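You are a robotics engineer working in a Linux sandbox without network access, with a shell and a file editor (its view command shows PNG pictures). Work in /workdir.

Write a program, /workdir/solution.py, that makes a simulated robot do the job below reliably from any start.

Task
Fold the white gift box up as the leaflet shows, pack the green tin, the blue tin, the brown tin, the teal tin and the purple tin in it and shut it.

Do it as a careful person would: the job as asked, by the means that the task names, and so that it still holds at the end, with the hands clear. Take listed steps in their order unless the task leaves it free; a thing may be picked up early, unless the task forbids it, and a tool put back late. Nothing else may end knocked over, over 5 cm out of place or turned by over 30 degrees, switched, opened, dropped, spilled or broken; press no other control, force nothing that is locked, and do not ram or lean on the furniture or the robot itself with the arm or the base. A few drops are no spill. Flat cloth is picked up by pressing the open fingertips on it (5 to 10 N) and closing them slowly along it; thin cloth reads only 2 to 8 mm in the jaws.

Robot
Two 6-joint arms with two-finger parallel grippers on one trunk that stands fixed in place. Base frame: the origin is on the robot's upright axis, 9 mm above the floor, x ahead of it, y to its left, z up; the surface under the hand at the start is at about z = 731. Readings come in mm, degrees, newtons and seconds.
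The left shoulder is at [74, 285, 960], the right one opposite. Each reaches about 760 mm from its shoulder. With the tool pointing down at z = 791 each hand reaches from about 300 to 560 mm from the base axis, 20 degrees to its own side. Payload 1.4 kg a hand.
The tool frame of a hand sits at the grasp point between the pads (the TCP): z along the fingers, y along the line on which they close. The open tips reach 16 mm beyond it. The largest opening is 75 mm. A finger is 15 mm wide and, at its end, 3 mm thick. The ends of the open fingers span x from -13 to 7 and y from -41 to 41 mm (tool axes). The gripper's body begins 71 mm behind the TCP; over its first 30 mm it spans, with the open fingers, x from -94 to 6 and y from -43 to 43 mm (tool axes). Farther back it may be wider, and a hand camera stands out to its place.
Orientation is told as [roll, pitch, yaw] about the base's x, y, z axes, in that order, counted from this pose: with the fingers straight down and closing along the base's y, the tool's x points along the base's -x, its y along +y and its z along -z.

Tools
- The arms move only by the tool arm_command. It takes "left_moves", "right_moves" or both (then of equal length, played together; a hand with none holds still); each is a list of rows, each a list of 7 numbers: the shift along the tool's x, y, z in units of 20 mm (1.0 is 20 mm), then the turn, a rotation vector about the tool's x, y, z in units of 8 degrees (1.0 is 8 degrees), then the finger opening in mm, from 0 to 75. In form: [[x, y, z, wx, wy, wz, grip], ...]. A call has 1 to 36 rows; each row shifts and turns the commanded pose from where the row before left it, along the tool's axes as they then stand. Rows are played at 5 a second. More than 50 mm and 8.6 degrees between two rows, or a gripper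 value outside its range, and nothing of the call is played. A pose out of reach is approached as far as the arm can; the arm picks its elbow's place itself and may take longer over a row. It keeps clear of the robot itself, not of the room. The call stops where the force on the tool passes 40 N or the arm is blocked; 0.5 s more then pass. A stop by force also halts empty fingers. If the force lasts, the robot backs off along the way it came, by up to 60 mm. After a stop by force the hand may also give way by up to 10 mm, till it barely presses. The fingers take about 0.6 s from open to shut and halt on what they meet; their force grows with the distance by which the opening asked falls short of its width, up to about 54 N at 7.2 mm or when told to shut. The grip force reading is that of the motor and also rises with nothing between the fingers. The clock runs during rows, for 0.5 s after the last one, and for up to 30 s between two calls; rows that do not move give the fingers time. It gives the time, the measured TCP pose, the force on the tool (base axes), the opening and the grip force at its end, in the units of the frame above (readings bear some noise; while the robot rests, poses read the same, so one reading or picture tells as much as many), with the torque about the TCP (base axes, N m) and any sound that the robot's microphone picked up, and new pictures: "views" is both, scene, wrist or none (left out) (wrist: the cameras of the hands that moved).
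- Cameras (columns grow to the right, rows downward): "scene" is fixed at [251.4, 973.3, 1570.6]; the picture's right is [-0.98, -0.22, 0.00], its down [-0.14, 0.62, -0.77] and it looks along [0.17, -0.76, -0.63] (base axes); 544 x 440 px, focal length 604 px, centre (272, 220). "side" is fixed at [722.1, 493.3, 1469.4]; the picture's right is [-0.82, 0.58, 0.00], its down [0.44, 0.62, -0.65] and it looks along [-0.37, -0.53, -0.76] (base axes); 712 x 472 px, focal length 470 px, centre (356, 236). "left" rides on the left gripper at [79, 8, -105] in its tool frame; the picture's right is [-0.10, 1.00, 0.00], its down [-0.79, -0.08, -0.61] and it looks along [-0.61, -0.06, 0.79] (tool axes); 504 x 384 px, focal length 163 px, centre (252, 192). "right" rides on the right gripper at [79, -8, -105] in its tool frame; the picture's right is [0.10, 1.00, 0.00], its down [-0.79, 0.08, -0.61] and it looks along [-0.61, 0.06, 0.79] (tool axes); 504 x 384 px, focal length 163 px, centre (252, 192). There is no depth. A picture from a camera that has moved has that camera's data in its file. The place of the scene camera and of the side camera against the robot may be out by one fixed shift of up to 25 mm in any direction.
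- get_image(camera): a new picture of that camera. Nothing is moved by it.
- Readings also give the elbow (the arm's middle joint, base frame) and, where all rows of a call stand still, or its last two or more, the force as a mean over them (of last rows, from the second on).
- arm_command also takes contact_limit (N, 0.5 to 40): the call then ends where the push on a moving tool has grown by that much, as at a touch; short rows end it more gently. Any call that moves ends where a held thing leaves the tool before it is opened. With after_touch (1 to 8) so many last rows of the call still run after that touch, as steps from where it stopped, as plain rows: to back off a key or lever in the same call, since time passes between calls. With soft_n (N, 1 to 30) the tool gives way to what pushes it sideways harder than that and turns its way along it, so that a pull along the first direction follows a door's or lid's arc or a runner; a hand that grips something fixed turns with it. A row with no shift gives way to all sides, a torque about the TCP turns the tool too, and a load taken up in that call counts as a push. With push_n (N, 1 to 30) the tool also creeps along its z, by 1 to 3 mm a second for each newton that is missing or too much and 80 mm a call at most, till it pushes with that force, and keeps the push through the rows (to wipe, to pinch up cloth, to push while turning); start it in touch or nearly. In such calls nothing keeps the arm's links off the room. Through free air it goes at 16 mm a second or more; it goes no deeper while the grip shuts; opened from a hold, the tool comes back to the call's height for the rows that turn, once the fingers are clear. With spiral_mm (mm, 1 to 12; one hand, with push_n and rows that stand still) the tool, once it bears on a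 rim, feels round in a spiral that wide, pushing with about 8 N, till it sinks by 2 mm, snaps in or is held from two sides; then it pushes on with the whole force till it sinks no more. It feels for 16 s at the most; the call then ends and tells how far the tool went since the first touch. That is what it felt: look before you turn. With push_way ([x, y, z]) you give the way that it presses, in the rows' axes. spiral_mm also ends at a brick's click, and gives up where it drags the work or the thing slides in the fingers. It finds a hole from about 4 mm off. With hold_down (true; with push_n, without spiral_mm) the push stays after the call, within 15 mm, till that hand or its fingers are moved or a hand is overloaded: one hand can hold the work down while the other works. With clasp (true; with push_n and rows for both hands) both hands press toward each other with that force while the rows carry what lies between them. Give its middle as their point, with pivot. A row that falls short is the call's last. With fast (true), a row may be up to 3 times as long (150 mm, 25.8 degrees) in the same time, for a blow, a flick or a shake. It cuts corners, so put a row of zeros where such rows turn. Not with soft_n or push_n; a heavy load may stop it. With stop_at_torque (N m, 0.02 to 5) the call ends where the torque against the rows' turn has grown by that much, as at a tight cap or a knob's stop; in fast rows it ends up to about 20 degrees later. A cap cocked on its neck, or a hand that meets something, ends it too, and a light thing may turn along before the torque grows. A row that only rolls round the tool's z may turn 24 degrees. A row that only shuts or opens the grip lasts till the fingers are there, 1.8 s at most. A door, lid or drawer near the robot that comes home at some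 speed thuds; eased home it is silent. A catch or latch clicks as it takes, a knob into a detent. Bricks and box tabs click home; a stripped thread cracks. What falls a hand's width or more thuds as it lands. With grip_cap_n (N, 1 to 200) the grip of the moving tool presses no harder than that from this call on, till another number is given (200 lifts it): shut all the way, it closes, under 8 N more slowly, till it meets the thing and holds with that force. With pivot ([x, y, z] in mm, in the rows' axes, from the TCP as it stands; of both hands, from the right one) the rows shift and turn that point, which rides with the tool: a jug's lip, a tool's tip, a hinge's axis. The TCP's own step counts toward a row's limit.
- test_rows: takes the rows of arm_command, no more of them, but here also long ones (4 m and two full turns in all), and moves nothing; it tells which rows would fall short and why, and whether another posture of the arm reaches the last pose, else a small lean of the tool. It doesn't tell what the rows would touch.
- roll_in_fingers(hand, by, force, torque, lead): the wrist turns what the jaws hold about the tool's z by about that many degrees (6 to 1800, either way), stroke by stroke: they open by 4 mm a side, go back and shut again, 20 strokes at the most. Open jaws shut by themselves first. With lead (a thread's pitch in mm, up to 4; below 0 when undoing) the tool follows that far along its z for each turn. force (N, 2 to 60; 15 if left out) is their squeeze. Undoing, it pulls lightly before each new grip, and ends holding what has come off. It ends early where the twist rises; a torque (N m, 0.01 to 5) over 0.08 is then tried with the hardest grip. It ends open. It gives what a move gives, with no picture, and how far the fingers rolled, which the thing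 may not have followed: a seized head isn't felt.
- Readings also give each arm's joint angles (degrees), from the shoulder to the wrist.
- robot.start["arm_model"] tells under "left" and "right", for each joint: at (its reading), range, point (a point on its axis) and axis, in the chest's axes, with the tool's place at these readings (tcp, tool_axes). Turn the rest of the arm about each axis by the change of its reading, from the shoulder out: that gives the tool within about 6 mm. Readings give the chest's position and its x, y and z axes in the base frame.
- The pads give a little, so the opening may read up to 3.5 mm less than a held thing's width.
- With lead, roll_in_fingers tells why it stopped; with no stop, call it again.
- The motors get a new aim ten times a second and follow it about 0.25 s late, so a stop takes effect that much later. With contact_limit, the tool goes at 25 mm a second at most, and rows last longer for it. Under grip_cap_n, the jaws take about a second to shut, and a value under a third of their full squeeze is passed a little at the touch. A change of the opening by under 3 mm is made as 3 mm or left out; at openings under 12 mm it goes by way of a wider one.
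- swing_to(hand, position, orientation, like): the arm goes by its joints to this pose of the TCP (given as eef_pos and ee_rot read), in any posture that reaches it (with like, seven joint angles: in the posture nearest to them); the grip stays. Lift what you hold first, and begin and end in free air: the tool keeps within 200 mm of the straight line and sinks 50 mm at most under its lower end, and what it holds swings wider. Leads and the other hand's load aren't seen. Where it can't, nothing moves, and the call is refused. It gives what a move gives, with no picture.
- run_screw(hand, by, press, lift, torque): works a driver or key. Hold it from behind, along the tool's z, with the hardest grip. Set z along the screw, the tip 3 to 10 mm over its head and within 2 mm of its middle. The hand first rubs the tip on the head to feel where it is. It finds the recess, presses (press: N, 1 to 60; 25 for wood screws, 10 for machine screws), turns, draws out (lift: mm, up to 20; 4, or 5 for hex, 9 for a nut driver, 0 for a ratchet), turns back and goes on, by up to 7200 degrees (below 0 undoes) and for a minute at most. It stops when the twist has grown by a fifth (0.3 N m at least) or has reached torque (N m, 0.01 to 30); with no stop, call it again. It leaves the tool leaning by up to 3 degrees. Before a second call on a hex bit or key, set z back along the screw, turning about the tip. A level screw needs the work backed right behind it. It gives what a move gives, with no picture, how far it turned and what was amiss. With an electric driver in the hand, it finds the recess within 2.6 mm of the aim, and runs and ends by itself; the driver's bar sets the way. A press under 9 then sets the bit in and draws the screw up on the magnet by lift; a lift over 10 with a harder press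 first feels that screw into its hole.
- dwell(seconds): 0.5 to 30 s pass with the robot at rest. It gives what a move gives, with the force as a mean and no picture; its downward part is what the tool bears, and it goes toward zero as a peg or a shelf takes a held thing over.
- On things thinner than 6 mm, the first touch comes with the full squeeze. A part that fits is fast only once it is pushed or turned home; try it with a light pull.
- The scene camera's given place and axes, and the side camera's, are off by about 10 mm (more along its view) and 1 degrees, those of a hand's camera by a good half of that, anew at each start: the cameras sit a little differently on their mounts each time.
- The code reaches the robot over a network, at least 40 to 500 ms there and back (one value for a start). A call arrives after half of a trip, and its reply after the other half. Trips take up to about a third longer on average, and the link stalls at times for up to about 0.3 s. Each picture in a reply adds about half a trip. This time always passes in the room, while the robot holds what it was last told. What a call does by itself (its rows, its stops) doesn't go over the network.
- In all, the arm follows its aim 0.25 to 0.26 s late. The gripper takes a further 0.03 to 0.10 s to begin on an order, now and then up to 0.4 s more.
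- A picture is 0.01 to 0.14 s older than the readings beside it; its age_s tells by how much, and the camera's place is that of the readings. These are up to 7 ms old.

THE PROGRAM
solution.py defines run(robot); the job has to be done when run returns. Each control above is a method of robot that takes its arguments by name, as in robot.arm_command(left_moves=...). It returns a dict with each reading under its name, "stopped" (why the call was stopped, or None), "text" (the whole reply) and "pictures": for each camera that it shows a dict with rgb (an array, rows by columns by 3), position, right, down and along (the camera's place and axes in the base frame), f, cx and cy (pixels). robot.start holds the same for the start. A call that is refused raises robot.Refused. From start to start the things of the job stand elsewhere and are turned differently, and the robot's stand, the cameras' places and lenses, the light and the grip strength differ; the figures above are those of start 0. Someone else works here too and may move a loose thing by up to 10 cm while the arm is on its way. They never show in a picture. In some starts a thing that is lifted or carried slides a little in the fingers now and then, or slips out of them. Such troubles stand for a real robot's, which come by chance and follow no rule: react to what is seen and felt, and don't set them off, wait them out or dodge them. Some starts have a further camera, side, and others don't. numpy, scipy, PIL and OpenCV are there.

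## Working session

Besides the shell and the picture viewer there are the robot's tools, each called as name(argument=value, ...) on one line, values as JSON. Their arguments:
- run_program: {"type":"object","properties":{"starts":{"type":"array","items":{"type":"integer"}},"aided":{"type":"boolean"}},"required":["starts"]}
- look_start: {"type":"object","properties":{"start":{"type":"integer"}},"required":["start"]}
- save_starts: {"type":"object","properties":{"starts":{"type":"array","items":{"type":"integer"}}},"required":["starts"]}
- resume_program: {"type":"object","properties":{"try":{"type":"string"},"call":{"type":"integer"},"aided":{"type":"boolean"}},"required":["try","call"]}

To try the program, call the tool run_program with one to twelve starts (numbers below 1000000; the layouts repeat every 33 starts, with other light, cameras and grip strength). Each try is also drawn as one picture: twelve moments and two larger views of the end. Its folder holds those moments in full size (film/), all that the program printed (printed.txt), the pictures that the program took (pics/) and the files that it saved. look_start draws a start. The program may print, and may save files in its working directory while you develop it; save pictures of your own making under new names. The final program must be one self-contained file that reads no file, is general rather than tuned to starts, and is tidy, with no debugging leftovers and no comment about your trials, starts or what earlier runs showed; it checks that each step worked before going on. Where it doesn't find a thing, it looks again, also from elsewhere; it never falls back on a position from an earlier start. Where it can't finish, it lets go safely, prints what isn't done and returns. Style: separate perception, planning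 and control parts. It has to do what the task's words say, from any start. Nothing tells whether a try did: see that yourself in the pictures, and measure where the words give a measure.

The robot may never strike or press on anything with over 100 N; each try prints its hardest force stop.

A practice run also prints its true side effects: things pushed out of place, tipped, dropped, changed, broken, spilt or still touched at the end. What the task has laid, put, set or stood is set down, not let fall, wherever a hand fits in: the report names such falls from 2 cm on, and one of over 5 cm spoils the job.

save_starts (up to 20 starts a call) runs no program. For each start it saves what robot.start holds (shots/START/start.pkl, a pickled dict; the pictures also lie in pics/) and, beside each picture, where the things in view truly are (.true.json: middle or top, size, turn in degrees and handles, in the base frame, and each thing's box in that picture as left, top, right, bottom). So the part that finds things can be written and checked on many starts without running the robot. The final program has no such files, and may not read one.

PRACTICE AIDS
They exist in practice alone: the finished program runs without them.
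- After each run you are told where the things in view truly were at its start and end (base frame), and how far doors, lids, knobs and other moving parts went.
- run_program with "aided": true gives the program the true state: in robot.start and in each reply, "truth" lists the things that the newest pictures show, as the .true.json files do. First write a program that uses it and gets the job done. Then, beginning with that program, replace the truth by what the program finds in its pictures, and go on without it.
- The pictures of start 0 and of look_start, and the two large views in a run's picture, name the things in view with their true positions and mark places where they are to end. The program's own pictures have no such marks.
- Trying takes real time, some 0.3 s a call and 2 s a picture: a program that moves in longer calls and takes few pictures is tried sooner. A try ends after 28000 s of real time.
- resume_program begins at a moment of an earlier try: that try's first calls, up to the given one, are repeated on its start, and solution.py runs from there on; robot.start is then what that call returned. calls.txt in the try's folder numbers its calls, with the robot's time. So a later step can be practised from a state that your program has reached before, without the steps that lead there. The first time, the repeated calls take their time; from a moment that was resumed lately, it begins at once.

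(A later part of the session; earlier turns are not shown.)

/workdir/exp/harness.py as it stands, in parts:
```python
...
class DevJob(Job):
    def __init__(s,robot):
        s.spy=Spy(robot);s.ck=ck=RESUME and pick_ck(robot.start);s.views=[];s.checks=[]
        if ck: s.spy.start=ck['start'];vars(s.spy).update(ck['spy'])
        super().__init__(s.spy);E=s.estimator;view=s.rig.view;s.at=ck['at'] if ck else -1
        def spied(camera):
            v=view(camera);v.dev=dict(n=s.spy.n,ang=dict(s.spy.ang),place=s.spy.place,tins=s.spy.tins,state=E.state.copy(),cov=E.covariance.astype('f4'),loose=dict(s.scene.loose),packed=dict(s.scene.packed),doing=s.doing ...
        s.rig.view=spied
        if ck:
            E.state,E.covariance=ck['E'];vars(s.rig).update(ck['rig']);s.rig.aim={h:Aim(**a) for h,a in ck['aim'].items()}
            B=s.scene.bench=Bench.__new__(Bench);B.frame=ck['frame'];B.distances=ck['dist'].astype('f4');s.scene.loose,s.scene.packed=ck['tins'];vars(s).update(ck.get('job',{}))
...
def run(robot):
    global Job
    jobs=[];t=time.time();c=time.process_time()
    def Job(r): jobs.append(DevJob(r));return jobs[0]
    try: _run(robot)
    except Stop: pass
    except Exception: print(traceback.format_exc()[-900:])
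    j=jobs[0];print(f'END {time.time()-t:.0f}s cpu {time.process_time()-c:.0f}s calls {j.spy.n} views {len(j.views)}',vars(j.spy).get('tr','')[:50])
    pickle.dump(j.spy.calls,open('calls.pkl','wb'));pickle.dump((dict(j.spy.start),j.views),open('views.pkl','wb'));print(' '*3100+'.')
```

```bash
cd /workdir && sed -i 's/s\.views=\[\]/s.shots=[]/; s/k=len(s\.views));s\.views\.append/k=len(s.shots));s.shots.append/; s/len(j\.views)/len(j.shots)/; s/j\.views),open/j.shots),open/' exp/harness.py && grep -n "views" exp/harness.py | cut -c1-150; cat src/e_strokes.py
```

```text
112:    j=jobs[0];print(f'END {time.time()-t:.0f}s cpu {time.process_time()-c:.0f}s calls {j.spy.n} views {len(j.shots)}',vars(j.spy).get('tr','')[:50
113:    pickle.dump(j.spy.calls,open('calls.pkl','wb'));pickle.dump((dict(j.spy.start),j.shots),open('views.pkl','wb'));print(' '*3100+'.')


# Strokes. Each function gives the options for the working hand and, where the box has to be
# held, for the other one. Card keeps only two thirds of a bend, so folds are overbent and held.

SET_TIME, SIDE_PUSH, SIDE_PLACES, HEM_LEAN = 10, 6.5, (-60, -30, 0, 30, 60), 42
OPPOSITE = {"side+": "side-", "side-": "side+"}


def press_marks(point, spot, gap, force, clear_of=({},)):
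    """Come down on a point and bear on it while the creases take these angles."""
    down = Mark(point, spot, gap, stride=5)
    return ([down.but(point=down.point + 18 * EZ, stride=15), down]
            + ending([down.but(force=-load * EZ) for load in (3, 6)], "feel" if point[2] == CARD else None)
            + [down.but(force=-load * EZ) for load in np.linspace(6, force, 4)[1:]]
            + [down.but(force=-force * EZ, angles=angles) for angles in clear_of])


def holds(points, gap, force, touching, clear_of=({},), facings=range(-120, 141, 20), cost=lambda x, y: 0.0):
    """Ways to pin a flat panel to the bench with the fingertips."""
    poses = attitudes(facings, (0, 20, 34, 42), (0,) if gap else (-25, -12, 0, 12, 25),
                      lambda _, pitch, roll: (np.hypot(pitch, 1.3 * roll) / 45) ** 4 + pitch / 300)
    return [Option(press_marks((x, y, CARD), (5 if gap else 2, 0, FINGER_END), gap, force, clear_of), poses, touching,
                   cost(x, y), y=y, away=(0, 0, 72)) for x, y in points]


def tray_holds(force, clear_of=({},), cost=lambda x, y: 0.0):
    return holds(product((-45, 0, 45), (-45, -20, 10, 35)), 0, force, ["floor"], clear_of, range(-90, 121, 30), cost)


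def out_of_line(choice, helper):
    return (abs(choice.y - helper.y) / 80) ** 3


def pad_options(script, axis, **details):
    """Strokes for the pad of the outer finger, with the jaws lying across a crease."""
    options = []
    for way in (1, -1):
        poses = attitudes(azimuth(way * axis) + vec(0, -9, 9), (0, 15, 30, 42), [-6 * way],
                          lambda facing, pitch, _: (pitch / 80) ** 2 + abs(facing - azimuth(way * axis)) / 15)
        side = np.sign(poses[0][0][:, 1] @ np.cross(EZ, axis))
        options.append(Option(script(side), poses, script=partial(script, side), **details))
    return options


def landing(at):
    """Come down beside an edge and feel for the bench; `at` gives the mark for a height and a downward force."""
    return ([at(12, 0).but(stride=15, then="settle"), at(5, 0), at(0, 0), at(0, 3), at(0, 6).but(then="feel"), at(0, 3)])


def edge_lift(pivot, axis, length, push, top, side, skew=0.0):
    """Press a pad against an edge that lies flat and raise it by friction, which leaves a crease
    bent a little: enough for a finger to get under its panel afterwards."""
    def at(radius, angle, inward=0.0, upward=0.0, above=0.0):
        out, up = turn(axis, angle) @ np.cross(EZ, axis), turn(axis, angle) @ EZ
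        return Mark(pivot + radius * out + above * EZ, finger_spot(side, 70, 6), 70,
                    inward * (skew / 245 * EY - out) + upward * up)

    angles = np.r_[1, np.linspace(3, top, int(length * np.radians(top) / 12) + 4)]
    return (landing(lambda above, down: at(length + 14, 0, 0, -down, above))
            + [at(length + 6, 0, 1, -3), at(length, 0, push / 2, -3)]
            + [at(length, 0, push, -down) for down in (3, 3, 3, 2.5, 2, 1.5, 1, 0.5, 0, 0)]
            + ending([at(length, angle, push, 200 / length * min(1, angle / 12)) for angle in angles], SET_TIME)
            + [at(length, angle, 0.7 * push) for angle in angles[:1:-2]]
            + [at(length + 14, 3), at(length + 14, 3, above=60)])


def side_mark(name, y, side, skew, angle, force=0.0, out=0.0, above=0.0, down=0.0):
    """The outer finger's pad against a side wall."""
    panel = PANELS[name]
    outward = np.cross(EZ, panel.axis)
    lap, gap = np.interp(angle, (30, 80), (9, 13)), np.interp(angle, (30, 90), (65, 25))
    edge = turn(panel.axis, angle) @ ((43.5 - lap * (angle >= 90)) * outward - 1.5 * EZ) - lap * (angle < 90) * EZ
    point = np.maximum(panel.hinge + y * EY + edge, (-1e3, -1e3, 0)) + out * outward + above * EZ
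    way = turn(panel.axis, np.interp(angle, (75, 105, 145), (75, 125, 149))) @ EZ
    return Mark(point, finger_spot(side, gap, 6), gap, angles={name: angle},
                force=force * (way + skew / 200 * EY) - down * EZ)


def pinch_lift(name, y, *_):
    """Pinch a side wall that stands and lift the floor by it about the opposite crease."""
    panel = PANELS[name]

    def at(tilt, gap=CARD, above=0.0):
        foot = panel.hinge * (-1, 1, 1) + turn(panel.axis, tilt) @ (panel.hinge * (2, 0, 0))
        return Mark(foot + (0, y, 24 + above), (4, 0, FINGER_END), gap, min(1, tilt / 12) * turn(panel.axis, tilt) @ EZ,
                    shut=gap == CARD, angles={name: 84})

    tilts = np.linspace(0, 50, 9)
    return ([at(0, 60).but(then="settle")] + [at(0, gap) for gap in (40, 25, 15, 8)] + ending([at(0)] * 3, "gripped")
            + ending([at(tilt) for tilt in tilts], SET_TIME) + [at(tilt) for tilt in tilts[::-1]]
            + [at(0, 70)] * 2 + [at(0, 70, 50)])


def loosen_side(name, angles):
    """Pin a side wall and tilt the rest of the blank up about its crease."""
    panel, opposite = PANELS[name], OPPOSITE[name]
    options = [option for y in SIDE_PLACES for option in pad_options(
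        partial(pinch_lift, opposite, y) if angles[opposite] > 40 else
        partial(edge_lift, vec(panel.hinge[0], y, 0), -panel.axis, 226.5, 8.5, 43), -panel.axis, y=y)]
    return options, holds([(np.sign(panel.hinge[0]) * 110, y) for y in SIDE_PLACES], 20, 20, PANELS,
                          facings=(-120, -90, -60, -30, 30, 60, 90, 120), cost=lambda x, y: (y / 150) ** 2), out_of_line


def raise_side(name, angles):
    """Sweep a side wall in over the floor as far as it goes. One that has been bent before yields more easily at first."""
    first, goal = angles[name], 145

    def push(angle):
        share = np.interp(first, (20, 50), (1, 0.3)) + (angle - first) / (0.5 * first + 13)
        return SIDE_PUSH * min(1, share) + 1.5 * (angle > 125)

    def script(y, side, skew=0.0):
        at = partial(side_mark, name, y, side, skew)
        down = 1.5 * (at(first).point[2] < 2)
        return (landing(partial(at, first, 0, 14))[:6 if down else 3]
                + [at(first, push(first) * share, down=down) for share in (0.15, 0.5, 1)]
                + ending([at(angle, push(angle)) for angle in np.linspace(first, goal, 13)[1:]], 2 * SET_TIME)
                + [at(*row) for row in np.linspace((goal, SIDE_PUSH), (110, 0), 6)]
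                + [at(100, above=above) for above in (10, 25, 50)])

    options = [option for y in SIDE_PLACES for option in pad_options(partial(script, y), PANELS[name].axis, y=y)]
    low = angles[OPPOSITE[name]] < 30
    points = product(-np.sign(PANELS[name].hinge[0]) * (vec(78) if low else vec(62, 48)), SIDE_PLACES)
    return options, holds(points, 20, 20, ["floor"] + [OPPOSITE[name]] * int(low), [{name: 90}],
                          (-120, -90, -60, -40, 40, 60, 90, 120)), out_of_line


def fold_ear(name, angles, goal=135):
    """Push an ear round with the shut fingertips."""
    panel, first = PANELS[name], max(angles[name], 0)
    across, along = np.sign(panel.hinge[:2])

    def at(angle, force=0.0, out=0.0, above=0.0):
        frame = panel_frames({**angles, name: angle})[name]
        point, face = apply(frame, panel.hinge + 39 * np.cross(EZ, panel.axis) - 1.5 * EZ), frame[:3, 2]
        point[2] = np.interp(angle, (20, 70), (10, 20)) + above
        return Mark(point - out * face, TIPS, 0, force * face, angles={name: angle}, against=face)

    marks = ([at(first, out=12).but(stride=15)] + ending([at(angle, 1) for angle in np.linspace(first, goal, 12)], 8)
             + [at(angle) for angle in np.linspace(goal, 65, 6)] + [at(65, above=55)])
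    turns, costs = attitudes(along * np.arange(15, 136, 15), (15, 0, -15, -30),
                             cost=lambda facing, pitch, _: (pitch / 50) ** 2 + ((abs(facing) - 90) / 100) ** 2)
    poses = np.concatenate([turn(EY, across * lean) @ turns for lean in (0, 15)]), np.r_[costs + 0.3, costs]
    return [Option(marks, poses)], holds(product((-40, 0), (-160, -115, 0, 115, 160)), 60, 16,
                                         ["floor", "front", "rim", "inner", "back", "lid"],
                                         cost=lambda x, y: abs(y + 115 * along) / 600 + abs(x) / 400)


def wall_grips(angles):
    """Ways to pinch a side wall, best the one that leans more, stand it upright and bear on the floor.
    The wall's end then stops the front wall."""
    def script(name, y):
        panel, first = PANELS[name], angles[name]

        def at(angle, gap=CARD, down=0.0, above=0.0):
            swing = turn(panel.axis, angle - 90)
            return Mark(panel.hinge + swing @ (0, y, CARD / 2 + above), (4, 0, FINGER_END), gap, -down * EZ, swing=swing,
                        shut=gap == CARD, angles={name: angle}, stride=20)

        return ([at(first, 45, 0, 14).but(then="settle"), at(first, 28, 0, 9), at(first, 15, 0, 4), at(first, 8)]
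                + ending([at(first, 8, 3), at(first, 8, 3), at(first, CARD, 3), at(first, CARD, 3)], "gripped")
                + [at(89, CARD, down) for down in (3, 8, 13, 18)])

    poses = attitudes((-90, 90), (0, 15, 30, 42))
    return [Option(script(name, y), poses, ["floor", name], np.clip((angles[name] - angles[opposite] - 2) / 4, 0, 1.2), hover=85,
                   bends={name: 89}, x=PANELS[name].hinge[0]) for name, opposite in OPPOSITE.items() for y in (0, 25, 45, 60)]


def hem_options(script, angles):
    """Strokes with the jaws lying across the front wall, each on the side that the other hand grips."""
    options = [Option(script(x, side), attitudes([facing], (0, 10, 20, 32), cost=lambda _, pitch, __: (pitch / 60) ** 2),
                      hover=90, x=x) for x in (-50, -20, 20, 50) for facing, side in ((0, -1), (180, 1))]
    return options, wall_grips(angles), lambda choice, helper: (abs(choice.x - helper.x) / 85) ** 10


def raise_front(angles):
    """While the other hand tilts the box, get the outer finger under the front wall and sweep it up against the ears.
    Then push again near the free edge, which starts the crease of the wall's top."""
    def script(x, side):
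        def at(front, force=0.0, out=0.0, tilted=0.0, support=1.0, lap=27, rim=0):
            bent = dict(front=front, rim=max(rim, angles["rim"]), inner=angles["inner"] + 9 * bool(rim))
            pad = turn(EX, -max(sum(bent.values()), 90 - HEM_LEAN))
            tilt = about((-np.sign(x) * HALF_WIDTH, 0, 0), -x * EY, tilted * np.degrees(25 / (HALF_WIDTH + abs(x))))
            return Mark(apply(panel_frames(bent)["inner"], (x, -187, 0)) + lap * pad[:, 1] - out * EY, finger_spot(side, OPEN, 4),
                        OPEN, force * pad[:, 2], swing=turn(EX, HEM_LEAN), angles=bent, carry=tilt, support=support, stride=12)

        first, second = angles["front"], max(angles["front"], 16)
        tilted = (second - first) / 16
        marks = [at(second, 0, 36, 0, 0).but(then="settle"), at(first, 0, 34, tilted, 0).but(then=1)]
        marks += [at(first + share * (second - first), 2.5 * share * tilted, 0, tilted * (1 - share), 0) for share in np.linspace(0, 1, 5)]
        marks += [at(second, 2.5 * tilted, support=support) for support in (0.2, 0.5, 1)]
        marks += [at(front, 3) for front in np.linspace(second, 90, 8)[1:]]
        marks += [at(70, 1.5), at(50), at(50, out=10), at(50, out=10, lap=9).but(then="settle")]
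        marks += [at(front, force, lap=9) for front, force in np.linspace((52, 0), (90, 2.5), 5)]
        marks += ending([at(90, 5.5, lap=9, rim=rim) for rim in np.linspace(12, 58, 6)], SET_TIME)
        return marks + [at(front, force, out, lap=9, rim=rim) for front, force, out, rim in
                        ((85, 2.5, 0, 45), (68, 1, 0, 35), (52, 0, 0, 25), (52, 0, 20, 25))]

    return hem_options(script, angles)


def bend_rim(angles):
    """Pinch the inner wall, lean it in and lay the front wall down under it. That bends the wall's top
    well past square, without which it would spring the tabs out of their slots."""
    first, rest = vec(angles["front"], angles["rim"], angles["inner"]), vec(33, 70, 2)

    def at(front, rim, inner, inward=0.0, down=0.0, gap=CARD, out=0.0):
        now = dict(front=front, rim=rim, inner=inner)
        return Mark(apply(panel_frames(now)["inner"], (0, -168, CARD / 2)), (4, 0, FINGER_END + out), gap, (0, inward, -down),
                    swing=turn(EX, 90 - front - rim - inner), torque=-0.012 * down * EX, angles=now, shut=gap == CARD, stride=12)

    leaning, laid, raised = vec(65, max(first[1] + 18, 50), 8, 0, 5), vec(0, 120, 10, 1, 9), vec(55, 72, 2, 2, -2)
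    marks = ([at(*first, gap=50, out=35), at(*first, gap=50).but(then="settle")] + [at(*first, gap=gap) for gap in (30, 15, 8)]
             + ending([at(*first)] * 2, "gripped") + [at(*row) for row in np.linspace([*first, 0, 0], leaning, 6)]
             + ending([at(*row) for row in np.linspace(leaning, laid, 10)], SET_TIME)
             + [at(*row) for row in np.linspace(laid, raised, 8)] + [at(*rest), at(*rest, gap=30), at(*rest, gap=30, out=55)])
    return ([Option(marks, attitudes((0, 180), (0, 10, 20, 32), cost=lambda _, pitch, __: (pitch / 60) ** 2))],
            holds([(0, y) for y in (45, 60, 115, 160)], 40, 16, ["floor", "back", "lid"]))


def roll_front(angles):
    """Stand the front wall against a side wall's end with the outer fingertip, and roll the inner wall over the ears
    with the other one. Then clasp the two walls with the inner fingertip leading, which brings the tabs over their slots."""
    def script(x, side):
        def at(gap, lean, push, down=0.0, height=33, front=90, out=0.0):
            top = apply(panel_frames(dict(front=front))["front"], PANELS["rim"].hinge + x * EX)
            pad = turn(EX, -max(front, 90 - HEM_LEAN))
            return Mark(top + (WALL - height) * pad[:, 1] - out * EY, finger_spot(side, gap, 4), gap, push * pad[:, 2] - down * EZ,
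                        swing=turn(EX, lean), angles=dict(front=front) if lean > 30 else dict(front=90, rim=90, inner=90), stride=8)

        first = min(angles["front"], 70)
        rolling = [at(OPEN, HEM_LEAN, 0, front=first, out=35).but(stride=20, then="settle")]
        rolling += [at(OPEN, HEM_LEAN, 5.5 * share, front=first + share * (90 - first)) for share in np.linspace(0, 1, 7)]
        rolling += ending([at(OPEN, HEM_LEAN, 7)] * 2, 1)
        rolling += [at(54, HEM_LEAN, 7), at(54, 40, 6, 3, 29), at(54, 40, 4, 6, 21), at(54, 40, 2, 8, 12).but(then=1)]
        rolling += [at(gap, lean, 2, 9, 11).but(stride=4) for gap, lean in ((49, 33), (43, 26), (35, 19))]
        rolling += [at(27, 12, 1, 7, 11).but(stride=4, then="arrived"), at(24, 4, 0, 3, 11)]
        marks = rolling if angles["front"] < 82 else [at(50, -10, 0, 0, 55, out=12).but(then="settle"), at(50, -10, 0, 0, 11, out=20)]
        marks += [at(gap, -10, 0, 1, 11, out=6).but(stride=4) for gap in (22, 18, 14, 9, 9)]
        marks += ending([at(9, -10, 0, down, 10, out=6) for down in np.linspace(3, 15, 5)], SET_TIME)
        marks += [at(9, -10, 0, down, 10, out=6) for down in (10, 5)]
        return marks + [at(24, -6, 0, 3, 11, out=7).but(stride=4), at(60, 0, 0, 0, 11, out=25), at(60, 0, 0, 0, 100, out=25).but(stride=20)]

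    return hem_options(script, angles)


def press_rim(_):
    """Press the top of the front wall down, with the fingertips lying across it, till the tabs click into the floor."""
    turns, costs = attitudes((-120, -105, -90, -75, -60, 60, 75, 90, 105, 120), [0], cost=lambda facing, *_: cos(facing) ** 2)
    poses = np.concatenate([turn(EY, -lean) @ turns for lean in (0, 12, 24)]), np.r_[costs, costs + 0.3, costs + 0.9]

    def script(x):
        def at(height, force=0.0):
            return Mark((x, -91.5, height), TIPS, 0, force * vec(0, 0.04, -1), stride=4 if height < 50 else 20)

        return ([at(62).but(then="settle")] + ending([at(47, force) for force in (0, 2, 4, 6, 8, 10)], "borne")
                + ending([at(47, force) for force in np.arange(12, 30.1, 1.5)], 3) + [at(47, force) for force in (24, 18, 12, 6, 0)] + [at(100)])

    return [Option(script(x), poses, hover=90) for x in (-50, 0, 50)],


def loosen_lid(_):
    script = partial(edge_lift, vec(0, HALF_DEPTH, 0), EX, 261.5, 3.5, 42)
    return pad_options(script, EX), tray_holds(25, cost=lambda x, y: ((y - 40) / 120) ** 2 + (x / 120) ** 2)


def raise_back(angles):
    """Scoop the flap up, pinch it and pull the back wall upright by the lid."""
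    b0, l0 = angles["back"], angles["lid"]

    def script(x, side):
        def at(back, lid, gap, pull=0.0, lean=45.0, lap=28, aside=0):
            edge = apply(panel_frames(dict(back=back, lid=lid))["lid"], (x, 358, 0))
            chord = unit(edge - (x, HALF_DEPTH, 0))
            return Mark(edge, finger_spot(side, gap - 2 * aside, 2, FINGER_END - lap), gap,
                        pull * chord + (not aside) * np.cross(EX, chord), swing=turn(EX, -lean),
                        angles=dict(back=back, lid=lid), shut=gap == CARD, stride=15)

        b1, l1 = max(13, b0), max(32, l0)
        lean = 90 - b1 - l1
        marks = [at(b0, l0, 60, 0, lean, -35, 22), at(b0, l0, 60, 0, lean, aside=8)]
        marks += [at(*row, 0, lean) for row in (*np.linspace((b0, l0, 60), (b1, l1, 40), 4),
                                                *np.linspace((b1, l1, 30), (b1, l1, 4), 4))]
        marks += ending([at(b1, l1, CARD, 0, lean)] * 2, "gripped")
        pulled = [(b1 + 1, 31, 2), (b1 + 3, 30, 3)] + [(back, 28, 4) for back in np.linspace(b1 + 7, 92, 14)]
        marks += ending([at(back, lid, CARD, pull, 90 - lid - back * 8 / 9) for back, lid, pull in pulled], SET_TIME)
        marks += [at(back, lid, CARD, 0, 90 - back - lid) for back, lid in np.linspace((85, 28), (45, 21), 7)]
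        return marks + [at(45, 21, 30, 0, 24, lap, 13) for lap in (28, -25)]

    options = [Option(script(x, side), attitudes([facing], (0, 15, 25, 32, 40)), cost=abs(x) / 100)
               for x in (-35, 0, 35) for facing, side in ((0, 1), (180, -1))]
    return options, tray_holds(28, [dict(back=90, lid=33)], lambda x, y: ((y - 40) / 80) ** 2)


def twist_marks(name, angles, point, first, goal, rise, torque, way_in, ignoring=None):
    """Pinch a panel of the lid and turn it about its crease, while the lid comes up by `rise` degrees."""
    def at(angle, risen=0.0, gap=CARD, out=0.0, lag=0.0, twisting=0.0):
        bent = {"back": angles["back"] + 0.4 * risen, "lid": angles["lid"] + 0.6 * risen, name: angle - lag}
        axes = panel_frames({**bent, name: angle})[name][:3, :3]
        return Mark(apply(panel_frames(bent)[name], point), (0, 0, FINGER_END + out), gap, swing=axes, shut=gap == CARD,
                    angles={**bent, **(ignoring or {})}, torque=twisting * axes @ PANELS[name].axis, stride=12)

    ahead, rest = first - angles[name], 0.6 * goal
    return ([at(first, gap=60, out=way_in, lag=ahead), at(first, gap=60, lag=ahead).but(then="settle")]
            + [at(first, gap=CARD + 45 * share, lag=ahead * share) for share in np.linspace(1, 0.1, 6)]
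            + ending([at(first)] * 2, "gripped")
            + ending([at(*row, twisting=torque) for row in np.linspace((first, 0), (goal, rise), 20)], SET_TIME)
            + [at(*row) for row in np.linspace((goal, rise), (rest, 0), 8)]
            + [at(rest, gap=24), at(rest, gap=24, out=way_in + 5)])


def pinch_attitudes(ways_in, inward, cost):
    """Hands that come along these ways in a panel's plane with their cameras toward `inward`."""
    turns = [np.column_stack([x, np.cross(z, x), z]) for z in ways_in for x in (np.cross(EZ, z), np.cross(z, EZ))
             if x @ inward > -0.6]
    return np.array(turns), np.array([cost(axes[:, 2]) for axes in turns])


def fold_wing(name, angles, goal=158):
    outward = np.cross(EZ, PANELS[name].axis)
    poses = pinch_attitudes([-cos(slant) * EY - sin(slant) * outward for slant in range(10, 41, 5)], -outward,
                            lambda z: (z @ outward + 0.47) ** 2 * 5)
    point = (WING_HINGE + 25) * outward + vec(0, LID_HINGE + 150, CARD / 2)
    return [Option(twist_marks(name, angles, point, angles[name] + ahead, goal, rise, 0.2, 75, {"flap": -40}), poses,
                   cost=ahead / 100 + 0.2 * (rise == 0)) for ahead in (0, 25, 50) for rise in (0, 15, 30)], tray_holds(15)


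def fold_flap(angles, goal=135):
    options = []
    for end, ahead, rise in product((-1, 0, 1), (0, 20, 40, 55), (-5, -18)):
        slants = range(10, 61, 10) if end else range(50, 131, 10)
        poses = pinch_attitudes([-cos(slant) * (end or 1) * EX - sin(slant) * EY for slant in slants], -EY, lambda z: 0)
        point = vec(48 * end, FLAP_HINGE + (18 if end else 12), CARD / 2)
        options.append(Option(twist_marks("flap", angles, point, angles["flap"] + ahead, goal, rise, 0.1, 45), poses,
                              cost=ahead / 100 + 0.6 * abs(end)))
    return options, tray_holds(15)


def push_lid(angles):
    """Push the lid over from behind, ending with one finger on the back wall and one on the lid."""
    def at(back, lid, along, force, gap=0, out=0):
        frame = panel_frames(dict(back=back, lid=lid))["lid"]
        return Mark(apply(frame, (0, LID_HINGE + along, -out)), (-1, -gap / 2 - 1, FINGER_END), gap, force * frame[:3, 2],
                    swing=turn(EX, np.interp(back + lid, (45, 90), (-25, 0))), angles=dict(back=back, lid=lid), stride=12)

    slack = np.clip(angles["lid"] - 18, 0, 30)
    rows = [(42, 20 + slack, 150, 0.3), (60, 26 + slack, 150, 0.5), (72, 30 + slack, 100, 1, 30), (82, 32 + slack, 60, 1.5, 50),
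            (90, 42 + slack / 2, 42, 2, 50), (90, 55 + slack / 5, 40, 3, 50)]
    rows = [row for row in rows[:-1] if row[0] + row[1] > angles["back"] + angles["lid"]] + rows[-1:]
    first = at(angles["back"], angles["lid"], rows[0][2], 0, *rows[0][4:], out=22)
    poses = attitudes((-12, 0, 12), (0, 15, 30), [-50], lambda facing, pitch, _: abs(facing) / 30 + (pitch / 80) ** 2)
    return [Option([first] + [at(*row) for row in rows], poses, away=(0, 45, 25), bends=at(*rows[-1]).angles)]


def tuck_flap():
    """Bring the lid down with one finger while the other one pushes the flap in behind the front wall,
    then press the lid's front edge home."""
    def at(lid, gap, lean, inward=0.0, down=1.2, then=None):
        bent = dict(back=90, lid=lid)
        frame = panel_frames(bent)["lid"]
        return Mark(apply(frame, (0, FLAP_HINGE - np.interp(lid, (35, 45), (20, 27)), 0)), finger_spot(1, gap, -1), gap,
                    frame[:3, :3] @ (0, -inward, down), swing=turn(EX, lean), angles=bent, stride=10,
                    support=lid < 70, then=then)

    marks = [at(35, OPEN, 0, 0, 0, "settle"), at(45, OPEN, 0, 0, 0), at(55, OPEN, 5), at(62, OPEN, 12, then="arrived"),
             at(72, 60, 22, then="arrived")]
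    marks += ending([at(72, gap, 22, inward) for gap, inward in np.linspace((46, 0), (27, 3), 7)], 1)
    marks += [at(76, 27, 26, 3), at(81.5, 27, 31, 3, 2, "arrived"), at(83, 36, 15, 0, 2), at(84, 60, 0, 0, 2),
              at(86, 60, -4, 0, 2, "alone")]
    marks += ending([at(91, 60, -4, 0, force) for force in (2, 4, 6, 8, 10, 12)], SET_TIME)
    marks += [at(90, 60, -4, 0, force) for force in (8, 4, 0)] + [at(lid, OPEN, -4, 0, 0) for lid in (80, 65, 50, 35)]
    return [Option(marks, attitudes([0], (0, 15, 30), cost=lambda _, pitch, __: (pitch / 40) ** 2))]


def shut_lid(angles):
    return tuck_flap(), push_lid(angles)


def slide_marks(point, gap, force, slide):
    marks = press_marks(point, (4, 0, FINGER_END), gap, force)
    drag = 0.28 * force * unit(apply(slide, point) - point)

    def at(share, load, above=0):
        return marks[-1].but(force=load, stride=12, carry=blend(np.eye(4), slide, share), point=point + above * EZ)

    return (marks + [at(share, drag - force * EZ) for share in np.linspace(0, 1, 14)]
            + [at(1, -force * share * EZ) for share in (1, 0.5, 0)] + [at(1, 0 * EZ, 60)])


def slide_blank(slide, places, gap, force):
    """Bear on the flat blank at one of these places along it, and slide it."""
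    poses = attitudes(range(-60, 91, 15), (0, 20, 35, 46), cost=lambda _, pitch, __: (pitch / 50) ** 2)
    flat = ["floor", "front", "rim", "inner", "back", "lid"]
    return [Option(slide_marks(vec(x, y, CARD), gap, force, slide), poses, flat, abs(x) / 150)
            for x, y in product((-45, 0, 45), places)]


def carry_tray(slide):
    """Take the tray by a wall and move it."""
    def script(x, y, thickness):
        def at(height, gap, share=0.0, shut=False):
            return Mark((x, y, height), (0, 0, FINGER_END), gap, shut=shut, carry=blend(np.eye(4), slide, share), stride=20)

        return ([at(18, 40).but(then="settle"), at(18, thickness)] + ending([at(18, thickness, 0, True)] * 2, "gripped")
                + [at(21, thickness, share, True) for share in np.linspace(0, 1, 12)]
                + [at(18, thickness, 1, True)] * 2 + [at(18, 40, 1), at(95, 40, 1)])

    walls = [(x, -93, 10, (0, 180), 0.3) for x in (-30, 0, 30)]
    walls += [(side * HALF_WIDTH, y, CARD, (90, -90), 0) for side in (1, -1) for y in (-40, 0)]
    return [Option(script(x, y, thickness), attitudes(facings, (0, 15, 30, 42)), cost=cost, hover=90)
            for x, y, thickness, facings, cost in walls]


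def carry_tin(start, goal, over_wall):
    """Take a tin from one place of its foot to another, keeping it level and low."""
    def script(turned, start):
        def at(share, height, gap, stride=30):
            return Mark(start + share * (goal - start) + (16 + height) * EZ, (-2, 0, 8), gap,
                        swing=turn(EZ, share * turned), stride=stride)

        def height(share):
            near = np.abs(start + share * (goal - start))[:2].max() < HALF_DEPTH + 110
            return WALL + 28 if near and over_wall else TIN_HEIGHT + 18

        return ([at(0, 28, OPEN).but(then="settle"), at(0, 0, OPEN, 12), at(0, 0, 54, 12)]
                + ending([at(0, 0, 44)] * 3, "gripped")
                + ending([at(share, height(share), 44) for share in np.linspace(0, 1, 13)] + [at(1, 32, 44)], "settle")
                + ending([at(1, 8, 44, 12), at(1, -1, 44, 4)], "gripped") + [at(1, 0, 60)] * 2 + [at(1, 75, 60, 20)])

    poses = attitudes(range(-120, 121, 15), (-15, 0, 15, 30, 42))
    return [Option(script(turned, start), poses, ["floor"], abs(turned) / 200, hover=90, goal=goal,
                   script=partial(script, turned)) for turned in (0, -40, 40, -80, 80)]


def drag_tin(start, shift, cost):
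    """Reach over a tin with the shut fingers and draw it along by its far rim."""
    def script(lean, beyond, start):
        def at(along, height, stride=10):
            return Mark(start + (along - TIN_RADIUS) * unit(shift) + height * EZ, (-3, 0, FINGER_END), 0, stride=stride)

        end = np.linalg.norm(shift) - 6 - lean / 5
        return [at(-beyond, 42).but(then="settle"), at(-beyond, 20, 5), at(4 - beyond, 12, 3), at(end, 12), at(end - 8, 16),
                at(end - 8, 75, 20)]

    return [Option(script(lean, beyond, start),
                   attitudes([azimuth(shift) + 90 * side], (0, -12, 12), [side * lean], lambda _, pitch, __: abs(pitch) / 30),
                   ["floor"], cost + (lean / 62) ** 4 + (15 - beyond) / 6, goal=start + shift, script=partial(script, lean, beyond))
            for lean, beyond, side in product((0, 20, 40, 50, 56, 62), (15, 9, 3, -5), (1, -1)) if beyond > 5 or lean > 50]
```

```bash
cd /workdir && cat src/e_tsteps.py src/c_box.py
```

```text
# The order of the folds, and where the box and the tins have to be for them.

class Step:
    """One fold: its strokes, the angles that it should leave and those that it must reach, the lists of angles to try
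    when reading them, a place (x, y, yaw) of the box that suits the arms, the steps that prepare for it,
    whether the lid needs room above it, how often it is made while no click has been heard,
    and other strokes to take turns with."""

    def __init__(self, label, strokes, leaves, least, scans, suits, *needs, lifts_lid=False, silent_turns=0, otherwise=None):
        self.label, self.strokes, self.leaves, self.least = label, strokes, leaves, dict(zip(leaves, least))
        self.scans, self.suits, self.needs, self.lifts_lid = scans, suits, needs, lifts_lid
        self.silent_turns, self.otherwise = silent_turns, otherwise or strokes

    def done(self, angles, clicks):
        return all(angles[name] >= angle for name, angle in self.least.items()) and (clicks >= 2 or self.silent_turns <= 0)


def scan(name, first, last, step=2):
    return [{name: angle} for angle in np.arange(first, last, step)]


def lid_scan(backs, lids):
    return [dict(back=back, lid=slope - back) for back in backs for slope in range(0, 185, 2)
            if lids[0] <= slope - back <= lids[1]]


def folding_steps():
    tray, lid, wings, last = (400, 70, 8), (400, 130, 5), (400, 20, 42), (400, 30, 0)
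    ears = ("front ear+", "front ear-", "back ear+", "back ear-")
    hem, standing = dict(front=90, inner=98, rim=82), lid_scan(range(0, 71, 7), (0, 45))
    locked = {**hem, **dict.fromkeys((*OPPOSITE, *ears[:2]), 90)}
    fronts = [[hem] + [dict(front=front, rim=min(bend, 70), inner=max(bend - 70, 0))
                       for front, bend in product(range(0, 81, 5), range(0, 141, 10))]] + [scan(name, 56, 92) for name in OPPOSITE]
    steps = []

    def add(*details, **more):
        steps.append(Step(*details, **more))
        return steps[-1]

    def add_side(name, least, loosening):
        return add(f"raising {name}", partial(raise_side, name), {name: 80}, [least], [scan(name, 0, 100)], tray, loosening)

    first = add("loosening side+", partial(loosen_side, "side+"), {"side+": 12, "side-": 1}, [6],
                [scan("side+", 0, 40), scan("side-", 0, 60)], tray, lifts_lid=True)
    second = add("loosening side-", partial(loosen_side, "side-"), {"side-": 12, "side+": 74}, [6],
                 [scan("side-", 0, 40), scan("side+", 0, 90)], tray, add_side("side+", 70, first), lifts_lid=True)
    add_side("side+", 78, first)
    add_side("side-", 77, second)
    folding = [add(f"folding {name}", partial(fold_ear, name), {name: 82}, [65], [scan(name, -12, 120, 3)], tray) for name in ears]
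    raising = add("raising the front wall", raise_front, dict(front=55, rim=32, inner=2), [18, 15], fronts, tray)
    bending = add("bending the wall's top in", bend_rim, dict(rim=70, front=30, inner=2), [56], fronts, tray, raising)
    rolling = add("rolling the front wall over", roll_front, locked, [82, 82], fronts, tray, bending)
    add("pressing the tabs home", press_rim, locked, [82, 82], fronts, tray, rolling, silent_turns=3, otherwise=roll_front)
    loosening = add("loosening the lid", loosen_lid, {"lid": 10}, [4],
                    [scan("lid", 0, 30, 1), *(step.scans[0] for step in folding[2:])], lid, lifts_lid=True)
    raising = add("raising the back wall", raise_back, {"back": 42, "lid": 20}, [22], [standing], lid, loosening, *folding[2:],
                  lifts_lid=True)
    for name in ("wing+", "wing-"):
        add(f"folding {name}", partial(fold_wing, name), {name: 93, "back": 40, "lid": 16}, [87],
            [standing, scan(name, -12, 130, 3)], wings, raising)
    add("folding the flap", fold_flap, {"flap": 80, "back": 38, "lid": 14}, [68], [standing, scan("flap", -12, 125, 3)], last)
    add("shutting the lid", shut_lid, {"back": 88, "lid": 92}, [82, 85],
        [lid_scan(range(10, 91, 8), (6, 94))], last, *steps[-3:])
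    return steps


def plan_step(planner, step):
    """The strokes of the working hand and of the helping one, if any, and their cost."""
    if step.lifts_lid and apply(planner.box, LID_OUTLINE)[:, 0].min() < CHEST[1, 0] + 5:
        raise OutOfReach("the lid lies under the robot's chest")
    options, *helping = step.strokes(planner.angles)
    return planner.best_pair(options, *helping) if helping else planner.best_alone(options)


def step_cost(planner, step):
    with suppress(OutOfReach):
        return plan_step(planner, step)[2]
    return 14.0


def box_body(edges, angles):
    """Points all over the box, in its own axes."""
    frames = panel_frames(angles)
    rims = [apply(frame, edges.points[edges.panel == index][::4]) for index, frame in enumerate(frames.values())]
    return np.vstack(rims + [apply(frames[name], PANELS[name].outline.mean(0) + square_grid(50, 50)) for name in ("floor", "lid")])


def placed(places, points):
    """Points of the box at each of several places (x, y, z, yaw)."""
    ahead, left = heading(places[:, 3:]), heading(places[:, 3:] + 90)
    return places[:, None, :3] + points[:, :1] * ahead + points[:, 1:2] * left + points[:, 2:] * EZ


def vacant_places(bench, here, body, steps):
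    """Places where the box would stand on the bench, clear of all but the tins, and how badly each suits the arms."""
    places = here + np.array(list(product(range(-180, 181, 10), range(-300, 301, 20), [0], range(-72, 73, 4))))
    unsuited = (((places[:, [0, 1, 3]] - steps[0].suits) / (60, 110, 17)) ** 2).sum(1)
    fit = (unsuited < 9) & (bench.inset(placed(places, square_grid(85, 85))).min(1) > 0)
    if any(step.lifts_lid for step in steps):
        fit &= placed(places, LID_OUTLINE)[..., 0].min(1) > CHEST[1, 0] + 12
    for points in np.array_split(body, 10):
        fit[fit] = bench.room(placed(places[fit], points)).min(1) > 0
    fit[np.abs(places - here).sum(1).argmin()] = True
    return places[fit], unsuited[fit]


def better_place(scene, steps):
    """A place of the box where these steps can be made, above all the first. Gives its pose,
    the tins that are in the way, and the points that they have to keep clear of."""
    estimator, bench, colours = scene.estimator, scene.bench, list(scene.loose)
    here, angles = estimator.part("place"), estimator.angles()
    body = box_body(estimator.edges, angles)
    places, unsuited = vacant_places(bench, here, body, steps)
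    fingers = vec(0, -205 if angles["front"] < 45 else -135, 0) + np.outer((-45, 0, 45), EX)

    def gaps(at, points):
        points = placed(at, points)
        room = np.minimum(bench.room(points), block_distance(points, *CHEST) - 10).min(1)
        return np.column_stack([room] + [np.linalg.norm(points - scene.loose[colour], axis=-1).min(1) - TIN_RADIUS
                                         for colour in colours])

    shares = np.linspace(0, 1, 7)
    on_the_way = np.min([gaps(here + share * (places - here), body) for share in shares[1:]], 0)
    blocked = on_the_way < np.minimum(10, gaps(here[None], body) - 3)
    blocked[:, 1:] |= gaps(places, fingers)[:, 1:] < 10
    effort = 0.8 * blocked[:, 1:].sum(1) + np.linalg.norm((places - here) / (300, 300, 1, 120), axis=1)
    order, best = np.where(blocked[:, 0], np.inf, unsuited + 1.5 * effort), (np.inf, None)
    for tried in range(40):
        index = order.argmin()
        if np.isinf(order[index]) or best[0] < 0.8 + 0.2 * tried:
            break
        box, bent, total = pose(turn(EZ, places[index, 3]), places[index, :3]), angles, effort[index]
        moved = list(compress(colours, blocked[index, 1:]))
        for step, weight in zip(steps, [3] + [2 if len(steps) <= 4 else 0.5] * len(steps)):
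            if total < best[0]:
                total += weight * max(0, step_cost(Planner(scene, moved, box, bent), step) - EASY)
                bent = {**bent, **step.leaves}
        if total < best[0]:
            with suppress(OutOfReach):
                total += max(0, box_move(Planner(scene, moved), box)[2] - EASY)
                best = min(best, (total, index))
        order += 2 * np.exp(-(((places - places[index]) / (30, 50, 1, 11)) ** 2).sum(1))
        order[index] = np.inf
    if best[1] is None:
        raise OutOfReach("there is no better place for the box")
    goal = places[best[1]]
    swept = np.vstack([*placed(here + np.outer(shares, goal - here), body), *placed(goal[None], fingers)])
    return pose(turn(EZ, goal[3]), goal[:3]), list(compress(colours, blocked[best[1], 1:])), swept


def box_move(planner, goal):
    """The strokes that bring the box to a pose, and their cost. The flat blank follows two hands better than one."""
    slide = inverse(planner.box) @ goal
    if planner.angles["front"] >= 82:
        return planner.best_alone(carry_tray(slide))
    with suppress(OutOfReach):
        strokes = planner.best_pair(*(slide_blank(slide, places, 50, 6) for places in ((-165, -118, -50), (180, 240, 295))))
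        if strokes[2] < FAIR + 1:
            return strokes
    choice = planner.best(slide_blank(slide, (-50, 0, 60), 70, 10))
    return choice, None, choice.cost + FAIR


def tin_parking(scene, colour, swept, near):
    """A stroke that sets a tin down on a free spot near a point, clear of the swept points."""
    bench, planner = scene.bench, Planner(scene, [colour])
    spots = apply(bench.frame, square_grid(20, 600))
    spots = spots[(bench.inset(spots) > 40) & (bench.room(spots) > 42) & (spots[:, 0] > 220)]
    spots = spots[np.argsort(np.linalg.norm(spots - near, axis=1))]
    to_box = inverse(planner.box)
    for points, room in ((swept * (1, 1, 0), 60), (np.reshape(scene.tins(), (-1, 3)) * (1, 1, 0), 72)):
        spots = spots[np.linalg.norm(spots[:, None] * (1, 1, 0) - points, axis=-1).min(1) > room]
    while len(spots):
        choices = planner.rank(carry_tin(*apply(to_box, [scene.loose[colour], spots[0]]), planner.angles["side+"] > 45), keep=1)
        if choices and choices[0].cost < FAIR:
            return choices[0]
        spots = spots[np.linalg.norm(spots - spots[0], axis=1) > 50]
    raise OutOfReach(f"there is nowhere to put the {colour} tin")


def free_spots(packed):
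    """The spots of the floor that are left, each shifted as little as the tins beside it call for."""
    spots = []
    for spot in TIN_SPOTS:
        near = spot + square_grid(2, 8)
        for taken in packed.values():
            near = near[np.linalg.norm(near - taken, axis=1) > 2 * TIN_RADIUS + 7]
        if len(near):
            spots.append(near[np.linalg.norm(near - spot, axis=1).argmin()])
    return spots


def tin_drag(scene, colour):
    """A stroke that draws a tin toward the robot over bare bench or, within the box, onto a free spot."""
    planner, start, options = Planner(scene, [colour]), scene.loose[colour], []
    inside = apply(inverse(planner.box), start)
    if np.abs(inside).max() < HALF_WIDTH:
        return planner.best([option for spot in free_spots(scene.packed)
                             for option in drag_tin(inside, (spot - inside) * (1, 1, 0), np.linalg.norm(spot - inside) / 30)])
    hindrances = np.vstack([planner.tins, np.c_[apply(planner.box, square_grid(48, 96)), np.full(25, 15)]])
    for direction, length in product(range(110, 251, 10), (45, 90)):
        shift = length * heading(direction)
        way = start + np.outer(np.linspace(0, 1, 9), shift)
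        room = np.minimum(scene.bench.room(way), sphere_gaps(way[:, None], vec(0), hindrances))
        if room.min() > min(TIN_RADIUS + 8, room[0] - 3) and scene.bench.inset(way[-1]) > 40:
            gain = np.subtract(*[min(np.linalg.norm((end - arm.base)[:2]) for arm in planner.arms.values())
                                 for end in way[[0, -1]]])
            options += drag_tin(inside, shift @ planner.box[:3, :3], (90 - gain) / 40 + np.exp((TIN_RADIUS - room[-1]) / 25))
    return planner.best(options)


def tin_packing(scene, colour):
    """A stroke that sets a tin on a free spot of the floor or, where none does, one that brings it within reach."""
    planner = Planner(scene, [colour])
    start = apply(inverse(planner.box), scene.loose[colour])
    choices = planner.rank([option for spot in free_spots(scene.packed) for option in carry_tin(start, spot, True)], keep=1)
    choices = [choice for choice in choices if choice.cost < FAIR]
    if not choices:
        return tin_drag(scene, colour)
    return min(choices, key=lambda choice: choice.cost + (choice.goal[0] + choice.goal[1] / 2) / 150)


def lookouts(planner, target, spots):
    """Options that put the fingertips on one of these spots (base axes, the first preferred)
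    with a point in clear view of the hand's camera."""
    options, to_box = [], inverse(planner.box)
    for spot in spots:
        sight = target - spot
        facing, pitch = azimuth(sight), np.clip(azimuth((120 - sight[2], np.hypot(*sight[:2]) + 80)) - 25, 0, 30)
        poses = attitudes(facing * vec(1, 0.7, 0.3), pitch * vec(1, 0.5, 0),
                          cost=lambda f, p, _: abs(f - facing) / 80 + (pitch - p) / 40)
        options.append(Option([Mark(apply(to_box, spot), TIPS, OPEN, swing=to_box[:3, :3])], poses, (),
                              np.linalg.norm(spot - spots[0]) / 150))
    return options


def resting_place(planner, hand, eyes, others):
    """Where a hand waits: aside, with the box in view, and hiding little of it from the fixed cameras."""
    side = 1 if hand == "left" else -1
    spots = [vec(x, side * y + 20, planner.box[2, 3] + height) for height in (240, 330)
             for x, y in [*product((330, 270, 390), (390, 460, 310)), (200, 560), (130, 580)]]
    corners = np.vstack([apply(planner.box @ frame, PANELS[name].outline) for name, frame in panel_frames(planner.angles).items()])

    def cost(choice):
        centres, radii = planner.arms[hand].hull(choice.tools[-1], OPEN)
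        return choice.cost + 12 * np.mean([behind_spheres(unit(corners - eye), centres - eye, radii) for eye in eyes])

    choices = planner.rank(lookouts(planner, apply(planner.box, (0, 15 + 75 * side, 0)), spots), [hand], others, keep=2)
    if not choices:
        raise Trouble(f"the {hand} hand has nowhere to wait")
    return min(choices, key=cost)


EASY, FAIR = 2.2, 3.2

# ---------------------------------------------------------------------------
# Box model.  Box axes: origin on the bench under the middle of the floor,
# y from the front wall toward the lid, z up.
# ---------------------------------------------------------------------------

CARD = 3.0
HALF_WIDTH, HALF_DEPTH, WALL = 91.5, 96.5, 43.0
EAR_HINGE, LID_HINGE, FLAP_HINGE, WING_HINGE = 93.3, 139.5, 322.7, 87.7


class Panel:
    """A stiff piece of the blank. Its outline runs anticlockwise as it lies flat;
    the last edge (last corner to first) is the crease that joins it to its parent."""

    def __init__(self, parent, outline, free_edges):
        self.parent = parent
        self.outline = np.array([(x, y, CARD / 2) for x, y in outline])
        self.free_edges = free_edges
        self.hinge = (self.outline[0] + self.outline[-1]) / 2
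        self.axis = unit(self.outline[0] - self.outline[-1])

    def mirrored(self, parent):
        last = len(self.outline) - 2
        return Panel(parent, [(-x, y) for x, y, _ in self.outline[::-1]], [last - i for i in self.free_edges])


def both_halves(half):
    return half + [(-x, y) for x, y in half[::-1]]


def cut_blank():
    side = Panel("floor", [(91.5, -93.3), (135, -93.3), (135, 93.3), (91.5, 93.3)], [1])
    front_ear = Panel("side+", [(95.2, -93.3), (95.2, -149.3), (123, -149.3), (133.4, -129.5), (133.4, -93.3)], [0, 1, 2, 3])
    back_ear = Panel("side+", [(133.4, 93.3), (133.4, 124), (123.3, 144), (95.2, 144), (95.2, 93.3)], [0, 1, 2, 3])
    wing = Panel("lid", [(87.7, 145), (102, 152.5), (113, 165), (123.3, 184), (123.3, 304), (87.7, 319)], [0, 1, 2, 3, 4])
    return {
        "floor": Panel(None, both_halves([(91.5, -96.5), (91.5, 96.5)]), []),
        "side+": side, "side-": side.mirrored("floor"),
        "front ear+": front_ear, "front ear-": front_ear.mirrored("side-"),
        "back ear+": back_ear, "back ear-": back_ear.mirrored("side-"),
        "front": Panel("floor", both_halves([(-93.3, -96.5), (-93.3, -139.5)]), [0, 2]),
        "rim": Panel("front", both_halves([(-89.5, -139.5), (-89.5, -146.3)]), [0, 2]),
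        "inner": Panel("rim", both_halves([(-89.5, -146.3), (-87.3, -187), (-68, -187), (-66, -190.3), (-35, -190.3),
                                           (-33, -187)]), [0, 1, 3, 5, 7, 9, 10]),
        "back": Panel("floor", both_halves([(91.5, 96.5), (91.5, 139.5)]), [0, 2]),
        "lid": Panel("back", both_halves([(87.7, 139.5), (87.7, 322.7)]), []),
        "wing+": wing, "wing-": wing.mirrored("lid"),
        "flap": Panel("lid", both_halves([(83, 322.7), (71, 358)]), [0, 1, 2]),
    }


PANELS = cut_blank()
CREASES = [name for name in PANELS if name != "floor"]
LID_OUTLINE = np.vstack([PANELS[name].outline for name in ("wing+", "wing-", "flap")])
SLOTS = [(-69, -32, -92.2, -87.8), (32, 69, -92.2, -87.8)]


def panel_frames(angles):
    """Where each panel of the flat blank has gone, given the crease angles."""
    frames = {"floor": np.eye(4)}
    for name in CREASES:
        panel = PANELS[name]
        frames[name] = frames[panel.parent] @ about(panel.hinge, panel.axis, angles.get(name, 0.0))
    return frames
```

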